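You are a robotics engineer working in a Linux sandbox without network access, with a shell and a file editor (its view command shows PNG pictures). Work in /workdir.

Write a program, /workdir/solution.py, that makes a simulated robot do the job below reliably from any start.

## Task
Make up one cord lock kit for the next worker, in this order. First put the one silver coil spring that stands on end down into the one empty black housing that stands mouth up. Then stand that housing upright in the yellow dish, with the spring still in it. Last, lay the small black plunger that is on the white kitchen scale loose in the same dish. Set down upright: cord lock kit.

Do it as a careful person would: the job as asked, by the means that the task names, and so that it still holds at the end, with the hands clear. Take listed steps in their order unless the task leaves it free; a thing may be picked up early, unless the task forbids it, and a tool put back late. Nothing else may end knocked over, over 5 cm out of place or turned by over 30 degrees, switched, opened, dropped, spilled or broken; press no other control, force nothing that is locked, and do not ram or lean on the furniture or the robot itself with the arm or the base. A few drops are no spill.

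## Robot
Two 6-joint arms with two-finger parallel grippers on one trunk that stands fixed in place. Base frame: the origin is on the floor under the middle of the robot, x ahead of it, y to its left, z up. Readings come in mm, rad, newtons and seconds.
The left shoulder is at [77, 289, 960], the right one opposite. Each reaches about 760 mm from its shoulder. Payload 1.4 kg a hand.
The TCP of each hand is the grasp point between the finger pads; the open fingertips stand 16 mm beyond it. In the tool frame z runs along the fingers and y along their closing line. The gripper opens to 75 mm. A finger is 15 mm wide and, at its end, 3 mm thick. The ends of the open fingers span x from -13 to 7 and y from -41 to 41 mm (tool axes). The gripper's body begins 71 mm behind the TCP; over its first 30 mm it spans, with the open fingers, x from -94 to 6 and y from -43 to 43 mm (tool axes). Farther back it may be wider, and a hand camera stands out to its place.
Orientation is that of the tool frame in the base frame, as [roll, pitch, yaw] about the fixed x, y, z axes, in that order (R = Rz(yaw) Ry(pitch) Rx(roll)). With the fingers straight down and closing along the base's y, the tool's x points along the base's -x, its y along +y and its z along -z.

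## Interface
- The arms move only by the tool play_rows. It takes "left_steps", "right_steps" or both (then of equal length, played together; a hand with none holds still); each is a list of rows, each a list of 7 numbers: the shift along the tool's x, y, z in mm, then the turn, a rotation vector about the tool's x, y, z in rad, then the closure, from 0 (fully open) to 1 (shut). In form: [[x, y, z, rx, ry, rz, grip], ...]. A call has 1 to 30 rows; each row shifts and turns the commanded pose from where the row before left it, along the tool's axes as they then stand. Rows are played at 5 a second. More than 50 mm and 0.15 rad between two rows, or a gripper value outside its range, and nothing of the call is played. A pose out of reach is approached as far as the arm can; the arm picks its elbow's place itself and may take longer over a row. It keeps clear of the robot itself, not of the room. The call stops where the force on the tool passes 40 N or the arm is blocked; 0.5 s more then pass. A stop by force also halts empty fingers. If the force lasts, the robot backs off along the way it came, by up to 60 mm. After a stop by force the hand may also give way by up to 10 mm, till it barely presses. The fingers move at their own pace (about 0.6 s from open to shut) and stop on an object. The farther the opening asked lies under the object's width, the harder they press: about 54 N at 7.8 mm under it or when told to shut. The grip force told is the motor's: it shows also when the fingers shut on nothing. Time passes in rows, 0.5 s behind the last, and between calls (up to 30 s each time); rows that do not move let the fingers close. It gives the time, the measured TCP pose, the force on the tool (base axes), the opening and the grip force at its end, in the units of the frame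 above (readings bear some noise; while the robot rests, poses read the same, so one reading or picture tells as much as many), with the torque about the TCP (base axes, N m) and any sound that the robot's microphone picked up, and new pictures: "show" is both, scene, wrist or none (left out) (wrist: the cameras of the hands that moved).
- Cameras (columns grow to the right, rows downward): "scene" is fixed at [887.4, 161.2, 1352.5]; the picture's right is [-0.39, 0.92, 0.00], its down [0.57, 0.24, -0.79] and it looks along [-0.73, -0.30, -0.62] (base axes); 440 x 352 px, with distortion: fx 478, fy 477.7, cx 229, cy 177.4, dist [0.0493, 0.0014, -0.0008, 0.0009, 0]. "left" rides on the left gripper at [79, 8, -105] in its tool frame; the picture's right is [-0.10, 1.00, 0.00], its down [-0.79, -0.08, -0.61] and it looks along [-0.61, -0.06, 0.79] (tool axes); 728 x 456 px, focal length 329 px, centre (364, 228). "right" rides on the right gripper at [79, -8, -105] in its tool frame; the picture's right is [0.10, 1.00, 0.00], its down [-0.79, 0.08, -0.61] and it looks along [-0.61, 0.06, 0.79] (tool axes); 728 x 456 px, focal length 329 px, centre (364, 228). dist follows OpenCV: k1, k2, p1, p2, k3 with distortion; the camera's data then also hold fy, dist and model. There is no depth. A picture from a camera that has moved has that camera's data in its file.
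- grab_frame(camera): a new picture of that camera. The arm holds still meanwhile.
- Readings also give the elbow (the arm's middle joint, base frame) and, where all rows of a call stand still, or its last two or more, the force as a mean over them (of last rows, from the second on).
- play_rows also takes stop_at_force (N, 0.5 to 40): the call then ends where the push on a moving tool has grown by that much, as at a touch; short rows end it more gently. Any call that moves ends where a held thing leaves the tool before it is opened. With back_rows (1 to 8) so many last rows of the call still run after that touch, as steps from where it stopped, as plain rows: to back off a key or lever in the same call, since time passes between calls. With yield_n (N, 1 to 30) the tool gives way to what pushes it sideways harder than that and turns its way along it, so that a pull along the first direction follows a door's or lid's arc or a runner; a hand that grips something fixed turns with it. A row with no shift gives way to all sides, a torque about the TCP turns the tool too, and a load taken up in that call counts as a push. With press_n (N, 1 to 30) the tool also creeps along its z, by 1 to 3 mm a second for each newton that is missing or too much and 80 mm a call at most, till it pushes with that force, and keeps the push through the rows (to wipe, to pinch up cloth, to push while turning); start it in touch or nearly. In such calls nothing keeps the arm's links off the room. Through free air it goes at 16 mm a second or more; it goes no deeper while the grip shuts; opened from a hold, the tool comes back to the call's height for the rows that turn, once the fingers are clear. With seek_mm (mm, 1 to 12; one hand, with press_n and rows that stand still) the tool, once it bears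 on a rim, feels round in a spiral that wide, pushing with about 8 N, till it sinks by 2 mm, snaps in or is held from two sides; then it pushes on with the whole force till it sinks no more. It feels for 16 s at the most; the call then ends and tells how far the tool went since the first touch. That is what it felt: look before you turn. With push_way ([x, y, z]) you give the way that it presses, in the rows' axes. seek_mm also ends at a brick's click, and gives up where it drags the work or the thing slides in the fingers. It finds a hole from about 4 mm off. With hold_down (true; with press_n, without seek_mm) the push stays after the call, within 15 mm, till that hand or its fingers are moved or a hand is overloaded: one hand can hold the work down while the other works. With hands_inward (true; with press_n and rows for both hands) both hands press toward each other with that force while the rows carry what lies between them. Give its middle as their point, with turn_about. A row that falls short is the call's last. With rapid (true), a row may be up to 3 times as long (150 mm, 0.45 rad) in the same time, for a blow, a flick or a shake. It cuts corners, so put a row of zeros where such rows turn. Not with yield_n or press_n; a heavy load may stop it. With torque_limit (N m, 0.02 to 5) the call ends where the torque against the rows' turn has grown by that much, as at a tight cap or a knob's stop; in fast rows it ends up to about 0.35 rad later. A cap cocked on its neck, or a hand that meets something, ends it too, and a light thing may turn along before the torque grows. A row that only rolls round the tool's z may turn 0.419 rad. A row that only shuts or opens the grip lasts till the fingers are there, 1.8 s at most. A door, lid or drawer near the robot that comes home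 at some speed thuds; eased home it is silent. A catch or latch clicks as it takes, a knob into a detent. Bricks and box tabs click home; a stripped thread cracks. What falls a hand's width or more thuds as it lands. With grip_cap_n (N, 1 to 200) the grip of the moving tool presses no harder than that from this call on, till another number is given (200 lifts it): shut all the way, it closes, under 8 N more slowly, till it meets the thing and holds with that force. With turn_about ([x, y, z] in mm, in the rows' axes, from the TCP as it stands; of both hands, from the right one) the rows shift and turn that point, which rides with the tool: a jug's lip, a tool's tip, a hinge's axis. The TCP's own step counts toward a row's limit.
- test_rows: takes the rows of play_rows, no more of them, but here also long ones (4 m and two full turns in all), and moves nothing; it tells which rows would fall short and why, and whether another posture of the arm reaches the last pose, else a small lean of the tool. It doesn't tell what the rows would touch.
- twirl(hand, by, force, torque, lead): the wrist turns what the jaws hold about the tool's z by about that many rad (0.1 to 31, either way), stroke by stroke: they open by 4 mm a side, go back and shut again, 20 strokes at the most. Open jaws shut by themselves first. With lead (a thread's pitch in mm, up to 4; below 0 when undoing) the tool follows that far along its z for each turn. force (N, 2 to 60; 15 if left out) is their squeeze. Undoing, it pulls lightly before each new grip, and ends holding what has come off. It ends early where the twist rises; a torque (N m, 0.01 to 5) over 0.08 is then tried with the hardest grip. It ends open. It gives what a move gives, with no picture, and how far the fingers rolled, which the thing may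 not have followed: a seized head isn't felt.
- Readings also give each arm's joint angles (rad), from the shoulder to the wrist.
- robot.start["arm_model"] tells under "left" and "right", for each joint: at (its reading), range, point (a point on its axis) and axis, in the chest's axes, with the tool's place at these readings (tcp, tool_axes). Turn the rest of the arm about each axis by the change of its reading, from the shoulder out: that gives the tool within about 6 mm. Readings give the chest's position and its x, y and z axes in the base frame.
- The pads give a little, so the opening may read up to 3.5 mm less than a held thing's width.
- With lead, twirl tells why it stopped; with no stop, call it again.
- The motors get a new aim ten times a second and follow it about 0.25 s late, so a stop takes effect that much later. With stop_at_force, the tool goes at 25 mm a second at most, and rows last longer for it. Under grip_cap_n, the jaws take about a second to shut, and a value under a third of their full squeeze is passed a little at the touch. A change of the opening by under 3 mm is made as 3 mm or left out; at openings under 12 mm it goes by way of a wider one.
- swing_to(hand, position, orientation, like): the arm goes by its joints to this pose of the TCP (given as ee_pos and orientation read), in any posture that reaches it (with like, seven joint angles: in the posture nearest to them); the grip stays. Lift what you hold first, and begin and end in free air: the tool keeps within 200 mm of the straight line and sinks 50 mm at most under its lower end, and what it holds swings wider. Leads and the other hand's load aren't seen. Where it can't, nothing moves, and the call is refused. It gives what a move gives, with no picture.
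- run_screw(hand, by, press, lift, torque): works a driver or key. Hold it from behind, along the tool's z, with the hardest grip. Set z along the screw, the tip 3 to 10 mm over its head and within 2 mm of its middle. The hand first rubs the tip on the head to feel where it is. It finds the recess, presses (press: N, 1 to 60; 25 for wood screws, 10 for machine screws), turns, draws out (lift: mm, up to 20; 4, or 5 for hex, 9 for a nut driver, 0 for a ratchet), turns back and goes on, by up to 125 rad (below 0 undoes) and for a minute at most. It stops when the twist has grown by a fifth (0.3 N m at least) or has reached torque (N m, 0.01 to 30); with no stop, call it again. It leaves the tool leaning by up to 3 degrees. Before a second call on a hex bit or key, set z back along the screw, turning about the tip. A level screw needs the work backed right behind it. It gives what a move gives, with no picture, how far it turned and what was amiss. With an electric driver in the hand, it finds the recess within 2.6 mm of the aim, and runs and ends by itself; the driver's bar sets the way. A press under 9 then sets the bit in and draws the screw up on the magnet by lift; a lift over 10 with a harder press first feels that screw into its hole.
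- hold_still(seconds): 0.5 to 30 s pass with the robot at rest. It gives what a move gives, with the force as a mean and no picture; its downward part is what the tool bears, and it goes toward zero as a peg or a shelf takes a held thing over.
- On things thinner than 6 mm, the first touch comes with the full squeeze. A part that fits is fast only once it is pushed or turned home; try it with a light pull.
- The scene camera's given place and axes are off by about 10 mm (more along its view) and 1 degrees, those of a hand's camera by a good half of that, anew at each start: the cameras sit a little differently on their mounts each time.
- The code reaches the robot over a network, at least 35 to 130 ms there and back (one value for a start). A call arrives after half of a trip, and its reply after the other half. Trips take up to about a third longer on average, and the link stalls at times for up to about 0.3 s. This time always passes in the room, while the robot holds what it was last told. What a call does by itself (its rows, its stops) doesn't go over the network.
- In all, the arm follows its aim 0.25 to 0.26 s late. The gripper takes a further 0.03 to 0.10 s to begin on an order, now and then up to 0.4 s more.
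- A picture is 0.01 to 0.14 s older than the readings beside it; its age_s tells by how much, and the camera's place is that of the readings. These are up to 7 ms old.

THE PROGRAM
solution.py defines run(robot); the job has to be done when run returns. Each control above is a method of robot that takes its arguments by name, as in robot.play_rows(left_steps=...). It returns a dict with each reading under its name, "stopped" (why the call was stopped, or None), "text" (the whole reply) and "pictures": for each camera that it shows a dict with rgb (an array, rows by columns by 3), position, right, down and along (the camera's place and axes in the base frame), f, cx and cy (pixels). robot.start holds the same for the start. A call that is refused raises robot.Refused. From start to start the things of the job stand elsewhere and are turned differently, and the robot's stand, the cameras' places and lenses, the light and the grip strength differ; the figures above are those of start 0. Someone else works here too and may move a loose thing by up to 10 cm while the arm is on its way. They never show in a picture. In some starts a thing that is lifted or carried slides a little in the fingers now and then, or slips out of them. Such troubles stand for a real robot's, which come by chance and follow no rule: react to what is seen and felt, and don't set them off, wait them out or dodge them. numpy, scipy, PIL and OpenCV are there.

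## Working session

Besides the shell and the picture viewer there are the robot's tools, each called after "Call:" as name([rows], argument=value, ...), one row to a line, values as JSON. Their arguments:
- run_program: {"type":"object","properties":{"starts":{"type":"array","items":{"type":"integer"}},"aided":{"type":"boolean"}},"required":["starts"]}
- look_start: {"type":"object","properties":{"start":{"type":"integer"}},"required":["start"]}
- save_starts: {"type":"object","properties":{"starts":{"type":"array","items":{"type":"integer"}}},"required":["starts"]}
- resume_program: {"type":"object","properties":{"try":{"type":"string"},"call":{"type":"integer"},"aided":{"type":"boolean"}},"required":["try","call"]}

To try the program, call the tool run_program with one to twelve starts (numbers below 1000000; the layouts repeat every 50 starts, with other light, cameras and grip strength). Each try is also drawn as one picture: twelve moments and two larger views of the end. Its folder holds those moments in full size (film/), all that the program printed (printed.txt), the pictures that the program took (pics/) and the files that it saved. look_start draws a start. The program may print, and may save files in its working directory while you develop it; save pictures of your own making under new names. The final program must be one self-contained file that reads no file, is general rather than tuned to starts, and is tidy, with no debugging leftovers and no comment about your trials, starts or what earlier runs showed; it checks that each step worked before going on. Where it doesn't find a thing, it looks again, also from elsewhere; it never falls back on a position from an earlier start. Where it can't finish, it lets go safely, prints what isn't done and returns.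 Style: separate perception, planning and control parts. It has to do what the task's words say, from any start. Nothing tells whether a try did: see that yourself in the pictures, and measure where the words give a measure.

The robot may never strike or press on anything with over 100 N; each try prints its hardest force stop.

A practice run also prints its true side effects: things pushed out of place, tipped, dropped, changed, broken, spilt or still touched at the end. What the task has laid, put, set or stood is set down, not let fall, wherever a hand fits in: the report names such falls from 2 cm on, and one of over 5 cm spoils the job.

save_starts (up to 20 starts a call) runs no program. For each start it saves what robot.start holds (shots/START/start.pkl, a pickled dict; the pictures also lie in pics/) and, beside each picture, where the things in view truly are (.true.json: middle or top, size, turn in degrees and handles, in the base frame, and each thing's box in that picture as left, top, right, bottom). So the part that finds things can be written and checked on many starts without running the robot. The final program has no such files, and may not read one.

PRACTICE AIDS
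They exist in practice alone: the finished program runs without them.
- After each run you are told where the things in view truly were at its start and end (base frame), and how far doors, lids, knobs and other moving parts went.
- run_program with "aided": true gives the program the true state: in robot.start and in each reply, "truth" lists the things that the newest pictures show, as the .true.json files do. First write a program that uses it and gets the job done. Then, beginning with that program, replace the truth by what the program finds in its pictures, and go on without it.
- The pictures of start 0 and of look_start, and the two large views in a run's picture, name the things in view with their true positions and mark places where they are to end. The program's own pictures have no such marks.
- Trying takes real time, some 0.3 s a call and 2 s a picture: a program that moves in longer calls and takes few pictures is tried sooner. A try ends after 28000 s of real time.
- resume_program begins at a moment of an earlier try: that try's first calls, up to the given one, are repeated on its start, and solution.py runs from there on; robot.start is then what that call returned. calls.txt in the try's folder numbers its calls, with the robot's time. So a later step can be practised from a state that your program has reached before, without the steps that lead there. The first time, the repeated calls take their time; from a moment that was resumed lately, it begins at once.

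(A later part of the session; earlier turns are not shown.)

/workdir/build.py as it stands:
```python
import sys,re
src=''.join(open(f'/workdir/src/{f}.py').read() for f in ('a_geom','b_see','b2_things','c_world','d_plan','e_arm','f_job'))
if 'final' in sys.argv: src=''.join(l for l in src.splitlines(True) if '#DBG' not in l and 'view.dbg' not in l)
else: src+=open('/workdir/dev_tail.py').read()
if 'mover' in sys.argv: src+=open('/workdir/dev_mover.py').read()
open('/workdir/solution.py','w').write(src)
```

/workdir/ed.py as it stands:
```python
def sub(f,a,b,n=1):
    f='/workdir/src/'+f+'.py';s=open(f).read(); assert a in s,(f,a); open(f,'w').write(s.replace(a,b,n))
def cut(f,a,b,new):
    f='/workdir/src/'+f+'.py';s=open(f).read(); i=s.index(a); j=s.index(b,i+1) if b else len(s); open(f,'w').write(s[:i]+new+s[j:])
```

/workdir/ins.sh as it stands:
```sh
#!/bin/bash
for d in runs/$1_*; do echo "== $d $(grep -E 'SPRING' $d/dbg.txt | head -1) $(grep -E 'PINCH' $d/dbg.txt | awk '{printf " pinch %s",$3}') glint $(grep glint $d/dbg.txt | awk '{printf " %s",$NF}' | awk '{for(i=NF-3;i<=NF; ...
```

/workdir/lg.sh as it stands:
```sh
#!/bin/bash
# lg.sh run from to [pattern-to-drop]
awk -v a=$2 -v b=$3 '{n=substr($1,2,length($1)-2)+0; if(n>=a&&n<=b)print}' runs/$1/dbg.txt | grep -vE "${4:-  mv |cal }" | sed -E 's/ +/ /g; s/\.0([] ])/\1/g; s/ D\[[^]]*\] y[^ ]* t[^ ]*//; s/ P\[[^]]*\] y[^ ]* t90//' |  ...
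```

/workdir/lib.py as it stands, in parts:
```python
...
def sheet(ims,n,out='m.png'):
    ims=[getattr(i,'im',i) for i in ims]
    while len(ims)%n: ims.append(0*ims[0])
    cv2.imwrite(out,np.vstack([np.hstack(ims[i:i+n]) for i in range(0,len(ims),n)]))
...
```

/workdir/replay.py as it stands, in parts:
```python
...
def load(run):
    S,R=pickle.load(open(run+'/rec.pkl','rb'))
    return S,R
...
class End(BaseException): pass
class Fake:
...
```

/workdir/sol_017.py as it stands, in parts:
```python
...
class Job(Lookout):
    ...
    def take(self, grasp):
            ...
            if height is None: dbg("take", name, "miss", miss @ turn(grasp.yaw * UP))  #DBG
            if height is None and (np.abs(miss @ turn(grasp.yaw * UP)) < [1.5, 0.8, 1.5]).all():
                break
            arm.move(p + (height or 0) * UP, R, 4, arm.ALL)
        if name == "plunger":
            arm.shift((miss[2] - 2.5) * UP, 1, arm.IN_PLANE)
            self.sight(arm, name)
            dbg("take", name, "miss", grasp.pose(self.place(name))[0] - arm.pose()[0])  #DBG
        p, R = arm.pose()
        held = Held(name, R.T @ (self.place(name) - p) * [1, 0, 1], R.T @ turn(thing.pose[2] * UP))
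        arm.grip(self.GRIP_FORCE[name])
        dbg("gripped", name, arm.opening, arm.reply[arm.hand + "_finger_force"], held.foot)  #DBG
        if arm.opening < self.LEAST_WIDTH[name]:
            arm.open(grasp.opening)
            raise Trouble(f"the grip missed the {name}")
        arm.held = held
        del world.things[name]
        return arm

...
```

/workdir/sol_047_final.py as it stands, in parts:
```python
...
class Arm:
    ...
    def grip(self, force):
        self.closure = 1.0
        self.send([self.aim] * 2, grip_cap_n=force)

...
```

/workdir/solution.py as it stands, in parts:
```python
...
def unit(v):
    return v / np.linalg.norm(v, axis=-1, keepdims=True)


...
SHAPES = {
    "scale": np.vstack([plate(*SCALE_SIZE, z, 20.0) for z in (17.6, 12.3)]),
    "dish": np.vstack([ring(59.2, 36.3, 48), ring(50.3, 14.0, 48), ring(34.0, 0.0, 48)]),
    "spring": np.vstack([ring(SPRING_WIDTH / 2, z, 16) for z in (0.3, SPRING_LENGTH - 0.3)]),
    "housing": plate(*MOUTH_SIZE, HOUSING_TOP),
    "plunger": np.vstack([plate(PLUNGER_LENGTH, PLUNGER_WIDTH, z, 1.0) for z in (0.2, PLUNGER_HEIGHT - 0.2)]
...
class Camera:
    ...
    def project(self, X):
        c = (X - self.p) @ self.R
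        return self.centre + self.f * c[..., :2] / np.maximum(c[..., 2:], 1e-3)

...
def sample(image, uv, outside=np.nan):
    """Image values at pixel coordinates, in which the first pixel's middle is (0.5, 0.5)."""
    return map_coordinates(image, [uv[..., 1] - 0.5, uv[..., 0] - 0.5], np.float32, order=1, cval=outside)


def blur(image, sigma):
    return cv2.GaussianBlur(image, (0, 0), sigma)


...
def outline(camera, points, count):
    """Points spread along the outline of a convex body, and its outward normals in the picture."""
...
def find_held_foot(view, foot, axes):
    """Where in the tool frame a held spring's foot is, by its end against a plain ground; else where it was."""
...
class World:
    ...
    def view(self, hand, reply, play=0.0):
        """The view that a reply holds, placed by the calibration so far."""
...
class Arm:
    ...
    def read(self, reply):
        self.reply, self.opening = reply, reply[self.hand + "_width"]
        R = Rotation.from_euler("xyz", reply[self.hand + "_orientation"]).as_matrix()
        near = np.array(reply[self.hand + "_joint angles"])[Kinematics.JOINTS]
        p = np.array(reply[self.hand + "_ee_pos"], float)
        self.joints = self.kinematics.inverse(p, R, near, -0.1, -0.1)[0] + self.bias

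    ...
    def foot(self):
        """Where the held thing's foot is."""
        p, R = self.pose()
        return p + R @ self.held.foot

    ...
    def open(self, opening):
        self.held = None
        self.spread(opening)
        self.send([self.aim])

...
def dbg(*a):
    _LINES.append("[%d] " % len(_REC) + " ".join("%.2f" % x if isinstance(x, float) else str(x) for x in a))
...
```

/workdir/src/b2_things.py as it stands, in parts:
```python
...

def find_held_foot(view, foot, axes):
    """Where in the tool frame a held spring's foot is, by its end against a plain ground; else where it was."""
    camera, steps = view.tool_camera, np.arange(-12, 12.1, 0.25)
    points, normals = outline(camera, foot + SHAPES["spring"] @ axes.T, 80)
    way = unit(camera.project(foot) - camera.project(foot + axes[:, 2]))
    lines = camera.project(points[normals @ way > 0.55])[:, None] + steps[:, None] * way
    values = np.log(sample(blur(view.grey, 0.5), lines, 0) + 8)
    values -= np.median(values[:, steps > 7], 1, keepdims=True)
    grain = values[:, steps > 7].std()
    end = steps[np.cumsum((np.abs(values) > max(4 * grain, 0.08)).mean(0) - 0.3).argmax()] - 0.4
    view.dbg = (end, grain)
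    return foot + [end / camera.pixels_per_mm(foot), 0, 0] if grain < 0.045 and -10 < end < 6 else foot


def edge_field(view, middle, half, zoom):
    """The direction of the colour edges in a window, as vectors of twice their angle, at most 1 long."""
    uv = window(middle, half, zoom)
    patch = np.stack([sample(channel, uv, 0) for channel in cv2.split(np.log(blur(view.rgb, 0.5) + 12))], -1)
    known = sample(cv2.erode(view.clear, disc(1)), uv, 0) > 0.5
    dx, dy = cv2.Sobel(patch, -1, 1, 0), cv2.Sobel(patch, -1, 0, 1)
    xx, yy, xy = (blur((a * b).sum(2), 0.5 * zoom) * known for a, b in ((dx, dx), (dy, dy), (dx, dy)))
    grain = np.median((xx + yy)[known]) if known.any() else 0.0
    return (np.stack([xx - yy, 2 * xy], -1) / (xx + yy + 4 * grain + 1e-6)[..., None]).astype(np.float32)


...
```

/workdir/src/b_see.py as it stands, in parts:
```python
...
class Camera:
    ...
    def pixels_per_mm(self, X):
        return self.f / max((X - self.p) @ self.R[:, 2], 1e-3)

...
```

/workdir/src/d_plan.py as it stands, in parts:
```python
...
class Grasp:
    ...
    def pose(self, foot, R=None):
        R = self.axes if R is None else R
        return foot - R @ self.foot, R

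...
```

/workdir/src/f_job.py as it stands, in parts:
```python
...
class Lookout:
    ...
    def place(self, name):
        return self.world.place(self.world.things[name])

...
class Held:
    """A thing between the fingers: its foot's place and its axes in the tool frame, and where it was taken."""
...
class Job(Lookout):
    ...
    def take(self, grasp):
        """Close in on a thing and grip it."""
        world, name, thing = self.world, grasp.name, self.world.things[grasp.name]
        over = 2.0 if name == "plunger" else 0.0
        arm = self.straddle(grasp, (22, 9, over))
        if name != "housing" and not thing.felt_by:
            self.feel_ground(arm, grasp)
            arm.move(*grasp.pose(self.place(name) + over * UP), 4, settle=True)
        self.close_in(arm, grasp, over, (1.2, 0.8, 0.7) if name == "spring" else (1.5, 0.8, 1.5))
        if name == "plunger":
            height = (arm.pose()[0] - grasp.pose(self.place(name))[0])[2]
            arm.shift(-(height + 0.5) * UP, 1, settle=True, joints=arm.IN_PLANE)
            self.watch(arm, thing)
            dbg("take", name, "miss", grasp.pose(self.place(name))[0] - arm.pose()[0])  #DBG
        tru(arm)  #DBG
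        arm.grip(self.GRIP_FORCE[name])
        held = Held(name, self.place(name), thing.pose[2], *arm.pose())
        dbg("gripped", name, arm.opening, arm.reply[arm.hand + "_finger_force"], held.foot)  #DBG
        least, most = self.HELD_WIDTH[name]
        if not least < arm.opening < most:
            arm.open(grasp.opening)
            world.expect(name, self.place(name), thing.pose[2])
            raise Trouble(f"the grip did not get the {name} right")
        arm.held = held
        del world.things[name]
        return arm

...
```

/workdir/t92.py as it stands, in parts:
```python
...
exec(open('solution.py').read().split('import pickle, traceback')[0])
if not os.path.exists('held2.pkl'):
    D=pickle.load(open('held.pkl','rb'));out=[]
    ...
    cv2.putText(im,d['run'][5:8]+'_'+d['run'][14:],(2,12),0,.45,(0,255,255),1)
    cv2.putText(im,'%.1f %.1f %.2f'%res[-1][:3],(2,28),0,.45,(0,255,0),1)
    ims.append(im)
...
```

View /workdir/m.png

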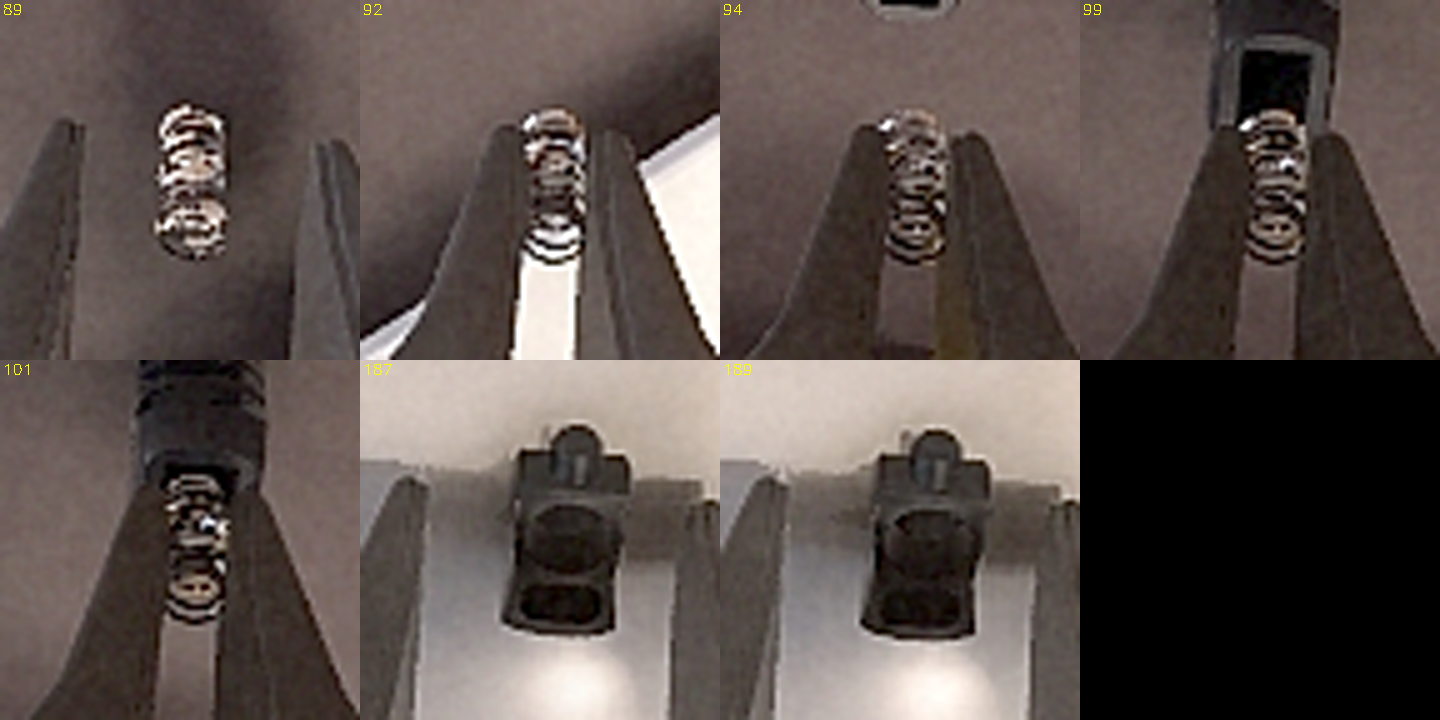

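```bash
cd /workdir && cat > t96.py <<'E'
from replay import *
import glob,os
from multiprocessing import Pool
def one(run):
    G={};exec(compile(open(run+'/solution.py').read(),'solution.py','exec'),G)
    out=[];f=G['find_held_foot']
    def g(v,foot,axes):
        out.append(dict(run=run,call=len(G['_REC']),rgb=v.rgb.astype(np.uint8),cam=(v.tool_camera.p,v.tool_camera.R,v.f,v.centre),foot=out[0]['foot'] if out else foot.copy(),axes=axes.copy(),shift=np.zeros(3)))
        if len(out)>=2: raise End()
        return f(v,foot,axes)
    G['find_held_foot']=g
    try: G['_main'](G['_Rec'](Fake(run)))
    except End: pass
    return out
if __name__=='__main__':
    with Pool(2) as p: r=p.map(one,sorted(glob.glob('runs/05[12]_*')))
    pickle.dump(sum(r,[]),open('held3.pkl','wb'))
E
python t96.py >/dev/null; cat > t97.py <<'E'
import pickle,sys,os
from lib import *
D=pickle.load(open('held2.pkl','rb'))+pickle.load(open('held3.pkl','rb'))
def measure(view,foot,axes):
    camera, steps = view.tool_camera, np.arange(-14, 9.1, 0.25)
    points, normals = outline(camera, foot + SHAPES["spring"] @ axes.T, 80)
    way = unit(camera.project(foot) - camera.project(foot + axes[:, 2]))
    lines = camera.project(points[normals @ way > 0.55])[:, None] + steps[:, None] * way
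    values = np.log(sample(blur(view.grey, 0.5), lines, 0) + 8)
    marks = np.clip(np.abs(values[:, :-8] - values[:, 8:]) / 0.15, 0, 1).mean(0)
    ends = np.arange(8, len(marks) - 8)
    scores = [marks[k - 8:k].mean() - marks[k:].max()*0.5-marks[k:k+8].mean()*.5 for k in ends]
    return steps[ends[np.argmax(scores)]], max(scores), way
class V: pass
ims=[];res=[]
for d in D:
    v=V();v.tool_camera=cam=Camera(*d['cam']);v.grey=d['rgb'].astype(np.float32).mean(2)
    find_held_foot(v,d['foot'],d['axes']);old=v.dbg[0]
    e,sc,way=measure(v,d['foot'],d['axes'])
    res.append((e,old,sc))
    k=5;w=11;h=15
    c=cam.project(d['foot']+d['axes']@[0,0,0]).astype(int)
    im=d['rgb'][c[1]-h:c[1]+h,c[0]-w:c[0]+w,::-1]
    im=cv2.resize((255*(im/255.)**0.7).astype(np.uint8),None,fx=k,fy=k,interpolation=cv2.INTER_CUBIC)
    pts,nn=outline(cam,d['foot']+SHAPES['spring']@d['axes'].T,40)
    for u in cam.project(pts[nn@way>.3]): cv2.circle(im,tuple(((u+e*way-c+[w,h])*k).astype(int)),1,(0,0,255),-1)
    cv2.putText(im,d['run'][5:8]+'_'+d['run'][14:],(2,12),0,.4,(0,255,255),1)
    cv2.putText(im,'%.1f %.1f %.2f'%res[-1][:3],(2,145),0,.4,(0,255,0),1)
    ims.append(im)
sheet(ims,13)
res=np.array(res);print(res.mean(0),res.std(0),np.sort(res[:,0]-res[:,1]),np.sort(res[:,2])[:8])
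print(res[50:,0].reshape(-1,2).T,res[50:,1].reshape(-1,2).T)
E
python t97.py
```

```text
[-0.31 -0.72  0.49] [2.07 2.23 0.1 ] [-4.6  -4.35 -2.85 -2.85 -1.1  -0.85 -0.6  -0.1  -0.1  -0.1   0.15  0.4   0.4   0.4   0.4   0.4   0.4   0.65  0.65  0.65  0.65  0.65  0.65  0.65  0.65  0.65  0.65  0.65  0.65  0.65  0.65  0.65  0.65  0.65  0.65  0.65
  0.65  0.65  0.65  0.65  0.65  0.65  0.65  0.65  0.65  0.65  0.65  0.9   0.9   0.9   0.9   0.9   0.9   0.9   0.9   0.9   0.9   0.9   0.9   0.9   0.9   0.9   0.9   0.9   0.9   0.9   0.9   0.9   0.9   0.9   0.9   1.15
  1.15  1.4 ] [0.3  0.31 0.31 0.33 0.33 0.34 0.34 0.36]
[[-4.   -1.    2.   -3.    0.75  2.5   0.    1.   -5.5   1.5   3.   -2.5 ]
 [-4.5  -1.25  2.25 -3.25  0.75  2.25  0.    1.   -4.25  1.75  1.5  -3.  ]] [[-4.9  -1.9   1.6  -3.65 -0.15  1.85  4.35  0.1  -5.9   0.85  2.1  -3.15]
 [-5.4  -1.9   1.35 -3.65 -0.15  1.35 -0.65  0.35 -4.9   1.1   1.6  -3.65]]
```

View /workdir/m.png

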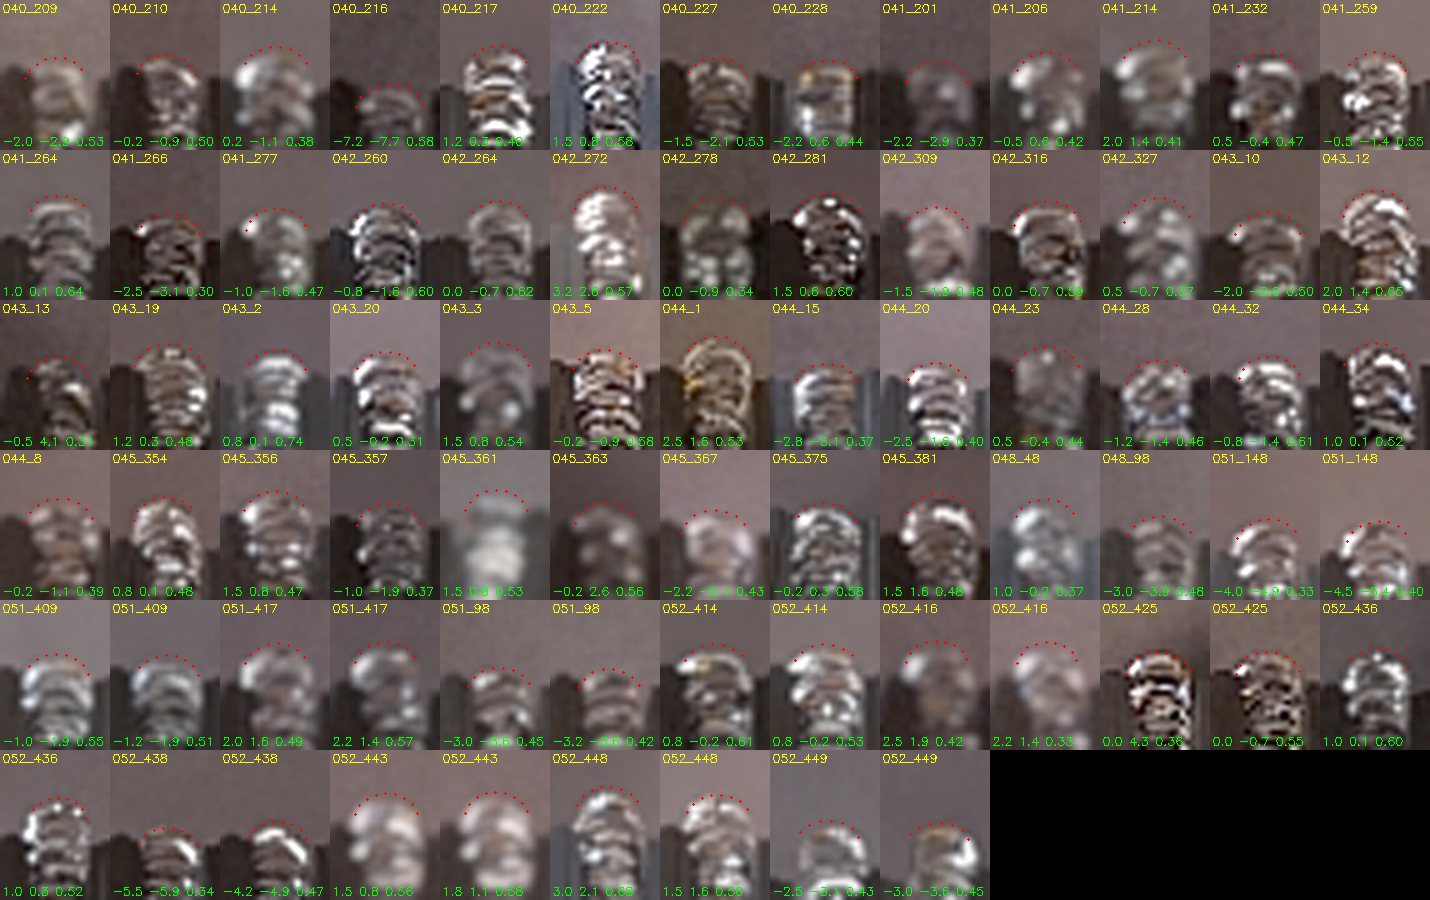

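```bash
cd /workdir && cat > e21.py <<'E'
from ed import *
cut('b2_things','def find_held_foot(','def edge_field(','''def find_held_foot(view, foot, axes):
    """Where in the tool frame a held spring's foot is, by its end against a smooth ground; else where it was."""
    camera, steps = view.tool_camera, np.arange(-14, 11.1, 0.25)
    points, normals = outline(camera, foot + SHAPES["spring"] @ axes.T, 80)
    way = unit(camera.project(foot) - camera.project(foot + axes[:, 2]))
    lines = camera.project(points[normals @ way > 0.55])[:, None] + steps[:, None] * way
    values = np.log(sample(blur(view.grey, 0.5), lines, 0) + 8)
    marks = np.clip(np.abs(values[:, :-8] - values[:, 8:]) / 0.15, 0, 1).mean(0)
    score, end = max((marks[k - 8:k].mean() - (marks[k:k + 8].mean() + marks[k:].max()) / 2, steps[k] - 0.8)
                     for k in range(8, len(marks) - 12))
    view.dbg = (end, score)
    return foot + [end / camera.pixels_per_mm(foot), 0, 0] if score > 0.25 else foot


''')
sub('f_job','''        arm.grip(self.GRIP_FORCE[name])
        held = Held(name, self.place(name), thing.pose[2], *arm.pose())
''','''        p, R = arm.pose()
        arm.grip(self.GRIP_FORCE[name])
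        held = Held(name, self.place(name), thing.pose[2], (p + arm.pose()[0]) / 2, R)
''')
E
python e21.py && python build.py && cat > t98.py <<'E'
from lib import *
D=pickle.load(open('held2.pkl','rb'))+pickle.load(open('held3.pkl','rb'))
class V: pass
o=[]
for d in D:
    v=V();v.tool_camera=Camera(*d['cam']);v.grey=d['rgb'].astype(np.float32).mean(2)
    find_held_foot(v,d['foot'],d['axes']);o.append(v.dbg)
print(np.array(o).T)
# hover pictures: the mouth lies behind the foot
o=[]
for r in pickle.load(open('held.pkl','rb'))[:24]:
    d=r[2];v=V();v.tool_camera=Camera(*d['cam']);v.grey=d['rgb'].astype(np.float32).mean(2)
    find_held_foot(v,d['foot'],d['axes']);o.append(v.dbg)
print(np.array(o).T)
E
python t98.py
```

```text
[[-2.8  -1.05 -0.55 -8.05  0.45  0.7  -2.3  -3.05 -3.05 -1.3   1.2  -0.3  -1.3   0.2  -3.3  -1.8  -1.55 -0.8   2.45 -0.8   0.7  -2.3  -0.8  -0.3  -2.8   1.2  -1.3   0.45 -0.05 -0.3   0.7  -1.05  1.7  -3.55 -3.3  -0.3
  -2.05 -1.55  0.2  -1.05 -0.05  0.7  -1.8   0.7  -1.05 -3.05 -1.05  0.7   0.2  -3.8  -4.8  -5.3  -1.8  -2.05  1.2   1.45 -3.8  -4.05 -0.05 -0.05  1.7   1.45 -0.8  -0.8   0.2   0.2  -6.3  -5.05  0.7   0.95  2.2   0.7
  -3.3  -3.8 ]
 [ 0.53  0.5   0.38  0.58  0.4   0.58  0.53  0.44  0.37  0.42  0.41  0.47  0.55  0.64  0.3   0.47  0.6   0.62  0.57  0.34  0.6   0.48  0.59  0.37  0.5   0.65  0.31  0.48  0.74  0.31  0.54  0.58  0.53  0.37  0.4   0.44
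   0.46  0.61  0.52  0.39  0.48  0.47  0.37  0.53  0.56  0.43  0.58  0.48  0.37  0.48  0.33  0.4   0.55  0.51  0.49  0.57  0.45  0.42  0.61  0.53  0.42  0.33  0.36  0.55  0.6   0.52  0.34  0.47  0.56  0.58  0.68  0.5
   0.43  0.45]]
[[-1.3  -0.05  3.95  3.95  1.2   4.45 -1.3  -1.8  -2.05  0.2   2.2   0.45  0.2   2.2   1.7  -0.3  -1.55  0.7   2.45 -0.3   1.2   0.7   0.45  1.95]
 [ 0.24  0.24  0.25  0.3   0.15  0.12  0.33  0.13  0.18  0.18  0.26  0.3   0.51  0.28  0.17  0.19  0.2   0.33  0.17  0.3   0.38  0.27  0.33  0.21]]
```

```bash
cd /workdir && python - <<'E'
from ed import *
sub('b2_things','if score > 0.25 else foot','if score > 0.28 else foot')
E
python build.py; cp -r src src_053
```

```text
(no output)
```

Call:
run_program(starts=[400,404,406,407,411,413,418,421], aided=true)

```text
start 400: the program ran to its end; ended at 584 s after 273 calls; force stops 0; side effects: none; picture: runs/053_start400/film.png
truly, at the start (base frame, mm): coil spring middle [368.0, -2.0, 758.0], turned -159.0 degrees; housing pocket top [412.0, -138.0, 752.0], turned 159.0 degrees; cord lock housing with spring middle [412.0, -138.0, 762.0], turned 159.0 degrees; yellow dish top [511.0, -135.0, 757.0], turned -19.0 degrees; cord lock plunger middle [416.0, 92.0, 771.0], turned 90.0 degrees; yellow parts dish middle [511.0, -135.0, 769.0], turned -19.0 degrees; bottle cap middle [650.0, 272.0, 940.0], turned 90.0 degrees; cord lock housing middle [665.0, 577.0, 756.0], turned 79.0 degrees; green drinking bottle middle [650.0, 272.0, 849.0], turned 90.0 degrees; cord lock plunger middle [680.0, 559.0, 753.0], turned 169.0 degrees; cord lock housing middle [690.0, 540.0, 756.0], turned 119.0 degrees; kitchen scale middle [450.0, 122.0, 759.0], turned 90.0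 degrees; kitchen scale tare button middle [536.0, 177.0, 769.0], slid to -0.0 (shut 0.0, open 2.0); cord lock plunger middle [689.0, 589.0, 759.0], turned -151.0 degrees; cord lock housing middle [563.0, 773.0, 772.0], turned 177.0 degrees; cord lock plunger middle [693.0, 571.0, 753.0], turned 29.0 degrees
truly, at the end (base frame, mm): housing pocket top [515.0, -150.0, 759.0], turned -161.0 degrees; cord lock housing with spring middle [515.0, -150.0, 769.0], turned -161.0 degrees; yellow dish top [512.0, -135.0, 757.0], turned -19.0 degrees; cord lock plunger middle [497.0, -124.0, 760.0], turned 106.0 degrees; bottle cap middle [650.0, 272.0, 940.0], turned 90.0 degrees; kitchen scale middle [450.0, 122.0, 759.0], turned 90.0 degrees; kitchen scale tare button middle [536.0, 177.0, 769.0], slid to -0.0 (shut 0.0, open 2.0); yellow parts dish middle [512.0, -135.0, 769.0], turned -19.0 degrees; green drinking bottle middle [650.0, 272.0, 849.0], turned 90.0 degrees
truly, parts that move: kitchen scale tare button slides from 0 (shut) to 2 (open) mm: -0 at the start, -0 to -0 on the way, -0 at the end

start 404: the program ran to its end; ended at 462 s after 221 calls; force stops 0; side effects: none; picture: runs/053_start404/film.png
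truly, at the start (base frame, mm): coil spring middle [298.0, -83.0, 758.0], turned 163.0 degrees; housing pocket top [370.0, -25.0, 752.0], turned -58.0 degrees; cord lock housing with spring middle [370.0, -25.0, 762.0], turned -58.0 degrees; yellow dish top [606.0, 93.0, 757.0], turned -145.0 degrees; cord lock plunger middle [366.0, 175.0, 771.0], turned 90.0 degrees; kitchen scale middle [400.0, 205.0, 759.0], turned 90.0 degrees; kitchen scale tare button middle [486.0, 260.0, 769.0], slid to -0.0 (shut 0.0, open 2.0); yellow parts dish middle [606.0, 93.0, 769.0], turned -145.0 degrees; bottle cap middle [600.0, 355.0, 940.0], turned 90.0 degrees; green drinking bottle middle [600.0, 355.0, 849.0], turned 90.0 degrees; hand brush middle [700.0, -85.0, 789.0], turned -180.0 degrees
truly, at the end (base frame, mm): housing pocket top [590.0, 85.0, 759.0], turned 159.0 degrees; cord lock housing with spring middle [590.0, 85.0, 769.0], turned 159.0 degrees; yellow dish top [606.0, 93.0, 757.0], turned -145.0 degrees; cord lock plunger middle [599.0, 116.0, 760.0], turned 43.0 degrees; kitchen scale middle [400.0, 205.0, 759.0], turned 90.0 degrees; kitchen scale tare button middle [486.0, 260.0, 769.0], slid to -0.0 (shut 0.0, open 2.0); green drinking bottle middle [600.0, 355.0, 849.0], turned 90.0 degrees
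truly, parts that move: kitchen scale tare button slides from 0 (shut) to 2 (open) mm: -0 at the start, -0 to -0 on the way, -0 at the end; cord lock button slides from 0 (shut) to 4 (open) mm: -0 at the start, -0 to -0 on the way, -0 at the end
108 the housing is no longer in view

start 406: the program ran to its end; ended at 458 s after 213 calls; force stops 0; side effects: none; picture: runs/053_start406/film.png
truly, at the start (base frame, mm): coil spring middle [438.0, -34.0, 758.0], turned 93.0 degrees; housing pocket top [370.0, -138.0, 752.0], turned 154.0 degrees; cord lock housing with spring middle [370.0, -138.0, 762.0], turned 154.0 degrees; yellow dish top [644.0, -17.0, 757.0], turned 128.0 degrees; cord lock plunger middle [384.0, 120.0, 771.0], turned 90.0 degrees; kitchen scale middle [418.0, 150.0, 759.0], turned 90.0 degrees; kitchen scale tare button middle [504.0, 205.0, 769.0], slid to -0.0 (shut 0.0, open 2.0); bottle cap middle [618.0, 300.0, 940.0], turned 90.0 degrees; green drinking bottle middle [618.0, 300.0, 849.0], turned 90.0 degrees; yellow parts dish middle [644.0, -17.0, 769.0], turned 128.0 degrees; hand brush middle [718.0, -140.0, 789.0], turned 180.0 degrees
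truly, at the end (base frame, mm): coil spring middle [641.0, -37.0, 768.0], turned 86.0 degrees; housing pocket top [640.0, -37.0, 759.0], turned -154.0 degrees; cord lock housing with spring middle [640.0, -37.0, 769.0], turned -154.0 degrees; yellow dish top [644.0, -17.0, 757.0], turned 128.0 degrees; cord lock plunger middle [621.0, -7.0, 760.0], turned 102.0 degrees; bottle cap middle [618.0, 300.0, 940.0], turned 90.0 degrees; kitchen scale middle [418.0, 150.0, 759.0], turned 90.0 degrees; kitchen scale tare button middle [504.0, 205.0, 769.0], slid to -0.0 (shut 0.0, open 2.0); green drinking bottle middle [618.0, 300.0, 849.0], turned 90.0 degrees
truly, parts that move: kitchen scale tare button slides from 0 (shut) to 2 (open) mm: -0 at the start, -0 to -0 on the way, -0 at the end

start 407: the program ran to its end; ended at 490 s after 229 calls; force stops 0; side effects: none; picture: runs/053_start407/film.png
truly, at the start (base frame, mm): coil spring middle [420.0, -108.0, 758.0], turned -110.0 degrees; housing pocket top [366.0, -59.0, 752.0], turned -128.0 degrees; cord lock housing with spring middle [366.0, -59.0, 762.0], turned -128.0 degrees; yellow dish top [667.0, 24.0, 757.0], turned -68.0 degrees; cord lock plunger middle [416.0, 170.0, 771.0], turned 90.0 degrees; kitchen scale middle [450.0, 200.0, 759.0], turned 90.0 degrees; kitchen scale tare button middle [536.0, 255.0, 769.0], slid to -0.0 (shut 0.0, open 2.0); bottle cap middle [650.0, 350.0, 940.0], turned 90.0 degrees; green drinking bottle middle [650.0, 350.0, 849.0], turned 90.0 degrees; yellow parts dish middle [667.0, 24.0, 769.0], turned -68.0 degrees; hand brush middle [750.0, -90.0, 789.0], turned 180.0 degrees
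truly, at the end (base frame, mm): housing pocket top [646.0, 18.0, 759.0], turned 155.0 degrees; cord lock housing with spring middle [646.0, 18.0, 769.0], turned 155.0 degrees; yellow dish top [668.0, 24.0, 757.0], turned -68.0 degrees; cord lock plunger middle [673.0, 41.0, 760.0], turned 46.0 degrees; kitchen scale middle [450.0, 200.0, 759.0], turned 90.0 degrees; kitchen scale tare button middle [536.0, 255.0, 769.0], slid to -0.0 (shut 0.0, open 2.0); bottle cap middle [650.0, 350.0, 940.0], turned 90.0 degrees; green drinking bottle middle [650.0, 350.0, 849.0], turned 90.0 degrees
truly, parts that move: kitchen scale tare button slides from 0 (shut) to 2 (open) mm: -0 at the start, -0 to -0 on the way, -0 at the end

start 411: the program ran to its end; ended at 455 s after 208 calls; force stops 0; side effects: none; picture: runs/053_start411/film.png
truly, at the start (base frame, mm): coil spring middle [344.0, -36.0, 758.0], turned 19.0 degrees; housing pocket top [510.0, 30.0, 752.0], turned 90.0 degrees; cord lock housing with spring middle [510.0, 30.0, 762.0], turned 90.0 degrees; yellow dish top [607.0, 25.0, 757.0], turned -158.0 degrees; cord lock plunger middle [496.0, 170.0, 771.0], turned 90.0 degrees; kitchen scale middle [530.0, 200.0, 759.0], turned 90.0 degrees; yellow parts dish middle [607.0, 25.0, 769.0], turned -158.0 degrees; kitchen scale tare button middle [616.0, 255.0, 769.0], slid to -0.0 (shut 0.0, open 2.0)
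truly, at the end (base frame, mm): housing pocket top [592.0, 19.0, 759.0], turned 153.0 degrees; cord lock housing with spring middle [592.0, 19.0, 769.0], turned 153.0 degrees; yellow dish top [607.0, 25.0, 757.0], turned -158.0 degrees; cord lock plunger middle [602.0, 45.0, 760.0], turned 62.0 degrees; kitchen scale middle [530.0, 200.0, 759.0], turned 90.0 degrees; kitchen scale tare button middle [616.0, 255.0, 769.0], slid to -0.0 (shut 0.0, open 2.0); bottle cap middle [730.0, 350.0, 940.0], turned 90.0 degrees
truly, parts that move: kitchen scale tare button slides from 0 (shut) to 2 (open) mm: -0 at the start, -0 to -0 on the way, -0 at the end

start 413: the program ran to its end; ended at 411 s after 191 calls; force stops 0; side effects: none; picture: runs/053_start413/film.png
truly, at the start (base frame, mm): coil spring middle [339.0, -188.0, 758.0], turned -153.0 degrees; housing pocket top [292.0, -156.0, 752.0], turned -152.0 degrees; cord lock housing with spring middle [292.0, -156.0, 762.0], turned -152.0 degrees; yellow dish top [437.0, -185.0, 757.0], turned 13.0 degrees; cord lock plunger middle [357.0, 70.0, 771.0], turned 90.0 degrees; kitchen scale middle [391.0, 100.0, 759.0], turned 90.0 degrees; kitchen scale tare button middle [477.0, 155.0, 769.0], slid to -0.0 (shut 0.0, open 2.0); yellow parts dish middle [437.0, -185.0, 769.0], turned 13.0 degrees; bottle cap middle [591.0, 250.0, 940.0], turned 90.0 degrees; green drinking bottle middle [591.0, 250.0, 849.0], turned 90.0 degrees
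truly, at the end (base frame, mm): coil spring middle [438.0, -201.0, 768.0], turned -161.0 degrees; housing pocket top [439.0, -201.0, 759.0], turned -162.0 degrees; cord lock housing with spring middle [439.0, -201.0, 769.0], turned -162.0 degrees; yellow dish top [439.0, -185.0, 757.0], turned 13.0 degrees; cord lock plunger middle [437.0, -170.0, 760.0], turned 103.0 degrees; bottle cap middle [591.0, 250.0, 940.0], turned 90.0 degrees; yellow parts dish middle [439.0, -185.0, 769.0], turned 13.0 degrees; green drinking bottle middle [591.0, 250.0, 849.0], turned 90.0 degrees; kitchen scale tare button middle [477.0, 155.0, 769.0], slid to -0.0 (shut 0.0, open 2.0); kitchen scale middle [391.0, 100.0, 759.0], turned 90.0 degrees; cord lock housing middle [590.0, 440.0, 756.0], turned 119.0 degrees; cord lock housing middle [615.0, 430.0, 756.0], turned 46.0 degrees; cord lock housing middle [638.0, 414.0, 756.0], turned -10.0 degrees; cord lock plunger middle [633.0, 459.0, 753.0], turned 106.0 degrees; cord lock housing middle [649.0, 444.0, 756.0], turned 48.0 degrees; cord lock housing middle [657.0, 397.0, 756.0], turned -119.0 degrees
truly, parts that move: kitchen scale tare button slides from 0 (shut) to 2 (open) mm: -0 at the start, -0 to -0 on the way, -0 at the end

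start 418: the program ran to its end; ended at 420 s after 202 calls; force stops 0; side effects: none; picture: runs/053_start418/film.png
truly, at the start (base frame, mm): coil spring middle [368.0, -137.0, 758.0], turned 21.0 degrees; housing pocket top [385.0, -39.0, 752.0], turned -98.0 degrees; cord lock housing with spring middle [385.0, -39.0, 762.0], turned -98.0 degrees; yellow dish top [576.0, -37.0, 757.0], turned 8.0 degrees; cord lock plunger middle [366.0, 127.0, 771.0], turned 90.0 degrees; kitchen scale middle [400.0, 157.0, 759.0], turned 90.0 degrees; kitchen scale tare button middle [486.0, 212.0, 769.0], slid to -0.0 (shut 0.0, open 2.0); bottle cap middle [600.0, 307.0, 940.0], turned 90.0 degrees; green drinking bottle middle [600.0, 307.0, 849.0], turned 90.0 degrees; yellow parts dish middle [576.0, -37.0, 769.0], turned 8.0 degrees; hand brush middle [700.0, -133.0, 789.0], turned 180.0 degrees; cord lock housing middle [640.0, 440.0, 756.0], turned 119.0 degrees
truly, at the end (base frame, mm): coil spring middle [575.0, -55.0, 768.0], turned 24.0 degrees; housing pocket top [576.0, -55.0, 759.0], turned -154.0 degrees; cord lock housing with spring middle [576.0, -55.0, 769.0], turned -154.0 degrees; yellow dish top [576.0, -37.0, 757.0], turned 8.0 degrees; cord lock plunger middle [555.0, -35.0, 760.0], turned 117.0 degrees; bottle cap middle [600.0, 307.0, 940.0], turned 90.0 degrees; kitchen scale middle [400.0, 157.0, 759.0], turned 90.0 degrees; kitchen scale tare button middle [486.0, 212.0, 769.0], slid to -0.0 (shut 0.0, open 2.0); green drinking bottle middle [600.0, 307.0, 849.0], turned 90.0 degrees; cord lock housing middle [615.0, 477.0, 756.0], turned 79.0 degrees; cord lock plunger middle [606.0, 505.0, 753.0], turned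 119.0 degrees; cord lock housing middle [513.0, 673.0, 772.0], turned 177.0 degrees; cord lock plunger middle [608.0, 526.0, 755.0], turned 146.0 degrees; cord lock plunger middle [624.0, 501.0, 759.0], turned -11.0 degrees; cord lock plunger middle [630.0, 459.0, 753.0], turned 169.0 degrees; cord lock housing middle [482.0, 703.0, 772.0], turned 47.0 degrees
truly, parts that move: kitchen scale tare button slides from 0 (shut) to 2 (open) mm: -0 at the start, -0 to -0 on the way, -0 at the end

start 421: the program ran to its end; ended at 439 s after 205 calls; force stops 0; side effects: none; picture: runs/053_start421/film.png
truly, at the start (base frame, mm): coil spring middle [349.0, -201.0, 758.0], turned -158.0 degrees; housing pocket top [324.0, -156.0, 752.0], turned -38.0 degrees; cord lock housing with spring middle [324.0, -156.0, 762.0], turned -38.0 degrees; yellow dish top [630.0, -69.0, 757.0], turned -87.0 degrees; cord lock plunger middle [366.0, 44.0, 771.0], turned 90.0 degrees; kitchen scale middle [400.0, 74.0, 759.0], turned 90.0 degrees; kitchen scale tare button middle [486.0, 129.0, 769.0], slid to -0.0 (shut 0.0, open 2.0); bottle cap middle [600.0, 224.0, 940.0], turned 90.0 degrees; green drinking bottle middle [600.0, 224.0, 849.0], turned 90.0 degrees; yellow parts dish middle [630.0, -69.0, 769.0], turned -87.0 degrees; hand brush middle [700.0, -216.0, 789.0], turned 180.0 degrees
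truly, at the end (base frame, mm): coil spring middle [628.0, -88.0, 768.0], turned -156.0 degrees; housing pocket top [629.0, -88.0, 759.0], turned 22.0 degrees; cord lock housing with spring middle [629.0, -88.0, 769.0], turned 22.0 degrees; yellow dish top [630.0, -69.0, 757.0], turned -87.0 degrees; cord lock plunger middle [607.0, -66.0, 760.0], turned 112.0 degrees; bottle cap middle [600.0, 224.0, 940.0], turned 90.0 degrees; green drinking bottle middle [600.0, 224.0, 849.0], turned 90.0 degrees; kitchen scale tare button middle [486.0, 129.0, 769.0], slid to -0.0 (shut 0.0, open 2.0); kitchen scale middle [400.0, 74.0, 759.0], turned 90.0 degrees; cord lock housing middle [615.0, 527.0, 756.0], turned 79.0 degrees; cord lock plunger middle [630.0, 509.0, 753.0], turned 169.0 degrees; cord lock housing middle [640.0, 490.0, 756.0], turned 119.0 degrees; cord lock plunger middle [624.0, 551.0, 759.0], turned -11.0 degrees
truly, parts that move: kitchen scale tare button slides from 0 (shut) to 2 (open) mm: -0 at the start, -0 to -0 on the way, -0 at the end
```

```bash
cd /workdir && ./ins.sh 053; for r in runs/053_*; do echo == $r $(grep -E "foot|PULL|moved|TROUBLE" $r/dbg.txt | sed -E 's/ +/ /g; s/([0-9]\.[0-9][0-9])[0-9]+/\1/g' | cut -c1-120); done; ./lg.sh 053_start404 96 130; grep -c "NOT FOUND" runs/05[123]*/dbg.txt; grep -h "NOT FOUND" runs/05[123]*/dbg.txt | awk '{print $3}' | sort | uniq -c
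```

```text
== runs/053_start400 [63] SPRING right [ 0.0 -0.4]  pinch 0.00 glint  2.81 2.86 2.53 2.53
[110] aim [-1.4 -0.2 4.0] :: 4.50F:-0.4/1.2
[120] aim [-0.7 0.1 6.0] :: 4.50F:-3.6/1.6
[132] aim [-0.6 0.3 6.6] :: 4.50F:-2.6/1.8
[148] aim [-0.6 -0.4 5.8] :: 4.50F:-0.1/2.3 5.80F:-0.1/2.5
[162] aim [ 0.3 -0.1 6.5] :: 4.50F:0.0/2.9 5.80F:0.9/5.4 5.80T:0.9/7.0 5.80T:-0.3/5.3
== runs/053_start404 [58] SPRING right [0.0 0.9]  glint  3.68 1.78 4.26 2.83
[93] aim [ 0.2 -0.1 5.8] :: 4.50F:0.8/3.9 5.80T:-1.2/7.3 5.80T:0.2/4.2
== runs/053_start406 [60] SPRING right [0.0 0.1]  pinch 0.00 glint  1.88 2.32 0.75 1.87
[102] aim [-0.3 -0.1 5.1] :: 4.50F:-0.5/3.7 5.80T:1.0/5.1 5.80T:0.2/5.6
== runs/053_start407 [59] SPRING right [ 0.0 -0.0]  pinch 0.00 glint  2.41 0.72 1.90 3.14
[95] aim [ 0.6 -0.2 6.5] :: 4.50F:-0.9/4.1 5.80T:0.8/4.4 5.80T:-2.0/8.1 5.80T:1.0/4.8 5.80T:0.4/5.8
== runs/053_start411 [64] SPRING left [ 0.0 -0.5]  pinch 0.00 glint  5.11 2.13 2.10 4.37
[104] aim [0.4 0.0 7.4] :: 4.50F:0.1/3.4 5.80T:-0.1/6.6
== runs/053_start413 [29] SPRING right [ 0.0 -5.4]  pinch 0.00 glint  1.68 3.76 3.61 4.57
[76] aim [-1.0 -0.2 5.7] :: 4.50F:-1.7/5.5 5.80T:-0.4/6.2
== runs/053_start418 [59] SPRING right [0.0 0.1]  pinch 0.00 glint  1.40 1.23 0.89 1.33
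[96] aim [ 0.4 -0.1 6.4] :: 4.50F:-0.7/3.2 5.80T:-0.4/6.3
== runs/053_start421 [64] SPRING right [ 0.0 -0.5]  pinch 0.00 glint  2.56 2.02 1.68 2.96
[100] aim [0.6 0.1 6.0] :: 4.50F:-1.1/4.2 5.80T:-0.3/7.2
== runs/053_start400 [93] foot [-0.0 0.0 25.2] [95] foot [-0.1 0.0 25.2] (-0.05, 0.31) [115] foot [-0.3 0.0 25.2] (-0.55, 0.43) [125] foot [-0.1 0.0 25.2] (0.44, 0.40) [137] foot [ 0.1 0.0 25.2] (0.44, 0.41) [155] foot [-0.0 0.0 25.2] (-0.30, 0.41)
== runs/053_start404 [86] foot [ 0.3 0.0 25.6] [88] foot [ 0.8 0.0 25.6] (1.2, 0.35) [108] TROUBLE the housing is no longer in view
== runs/053_start406 [90] foot [ 0.9 0.0 25.7] [92] foot [ 0.7 0.0 25.7] (-0.30, 0.40)
== runs/053_start407 [87] foot [ 0.9 0.0 25.4] [89] foot [ 0.9 0.0 25.4] (-0.05, 0.50)
== runs/053_start411 [94] foot [ 1.0 0.0 25.4] [96] foot [ 1.0 0.0 25.4] (-0.05, 0.60)
== runs/053_start413 [63] foot [ 0.5 0.0 25.8] [65] foot [-0.2 0.0 25.8] (-1.55, 0.39)
== runs/053_start418 [87] foot [-0.9 0.0 25.1] [89] foot [-1.1 0.0 25.1] (-0.30, 0.41)
== runs/053_start421 [91] foot [ 0.0 0.0 25.3] [93] foot [-0.5 0.0 25.3] (-1.05, 0.32)
[96] sink 5.80 True -1.17 7.35
[97] truth S[373 -25 775] y165 t0 H[373 -25 762] y-140 t0
[98] sink 5.80 True 0.19 4.20
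[99] truth S[373 -24 779] y165 t0 H[373 -25 762] y-140 t0
[101] truth S[374 -24 761] y167 t0 H[373 -25 762] y-140 t0
[103] see housing [-0 -0.8 0] 40 0.54 glint 2.98
[106] see housing NOT FOUND 0.36
[108] see housing NOT FOUND 0.38
[108] TROUBLE the housing is no longer in view
[109] truth S[374 -24 761] y167 t0 H[373 -25 762] y-140 t0
[112] see housing [ 0.8 -1.1 0] 42 0.50 glint 2.95
[114] see housing NOT FOUND 0.40
[116] see housing [-0.7 1.1 0] 38 0.42 glint 3.97
[118] see housing [0.3 1.5 0] 40 0.55 glint 2.13
runs/051_start148/dbg.txt:0
runs/051_start409/dbg.txt:0
runs/051_start417/dbg.txt:0
runs/051_start98/dbg.txt:0
runs/052_start414/dbg.txt:0
runs/052_start416/dbg.txt:4
runs/052_start425/dbg.txt:3
runs/052_start436/dbg.txt:0
runs/052_start438/dbg.txt:2
runs/052_start443/dbg.txt:0
runs/052_start448/dbg.txt:0
runs/052_start449/dbg.txt:1
runs/053_start400/dbg.txt:0
runs/053_start404/dbg.txt:5
runs/053_start406/dbg.txt:0
runs/053_start407/dbg.txt:0
runs/053_start411/dbg.txt:0
runs/053_start413/dbg.txt:0
runs/053_start418/dbg.txt:0
runs/053_start421/dbg.txt:0
     12 housing
      3 plunger
```

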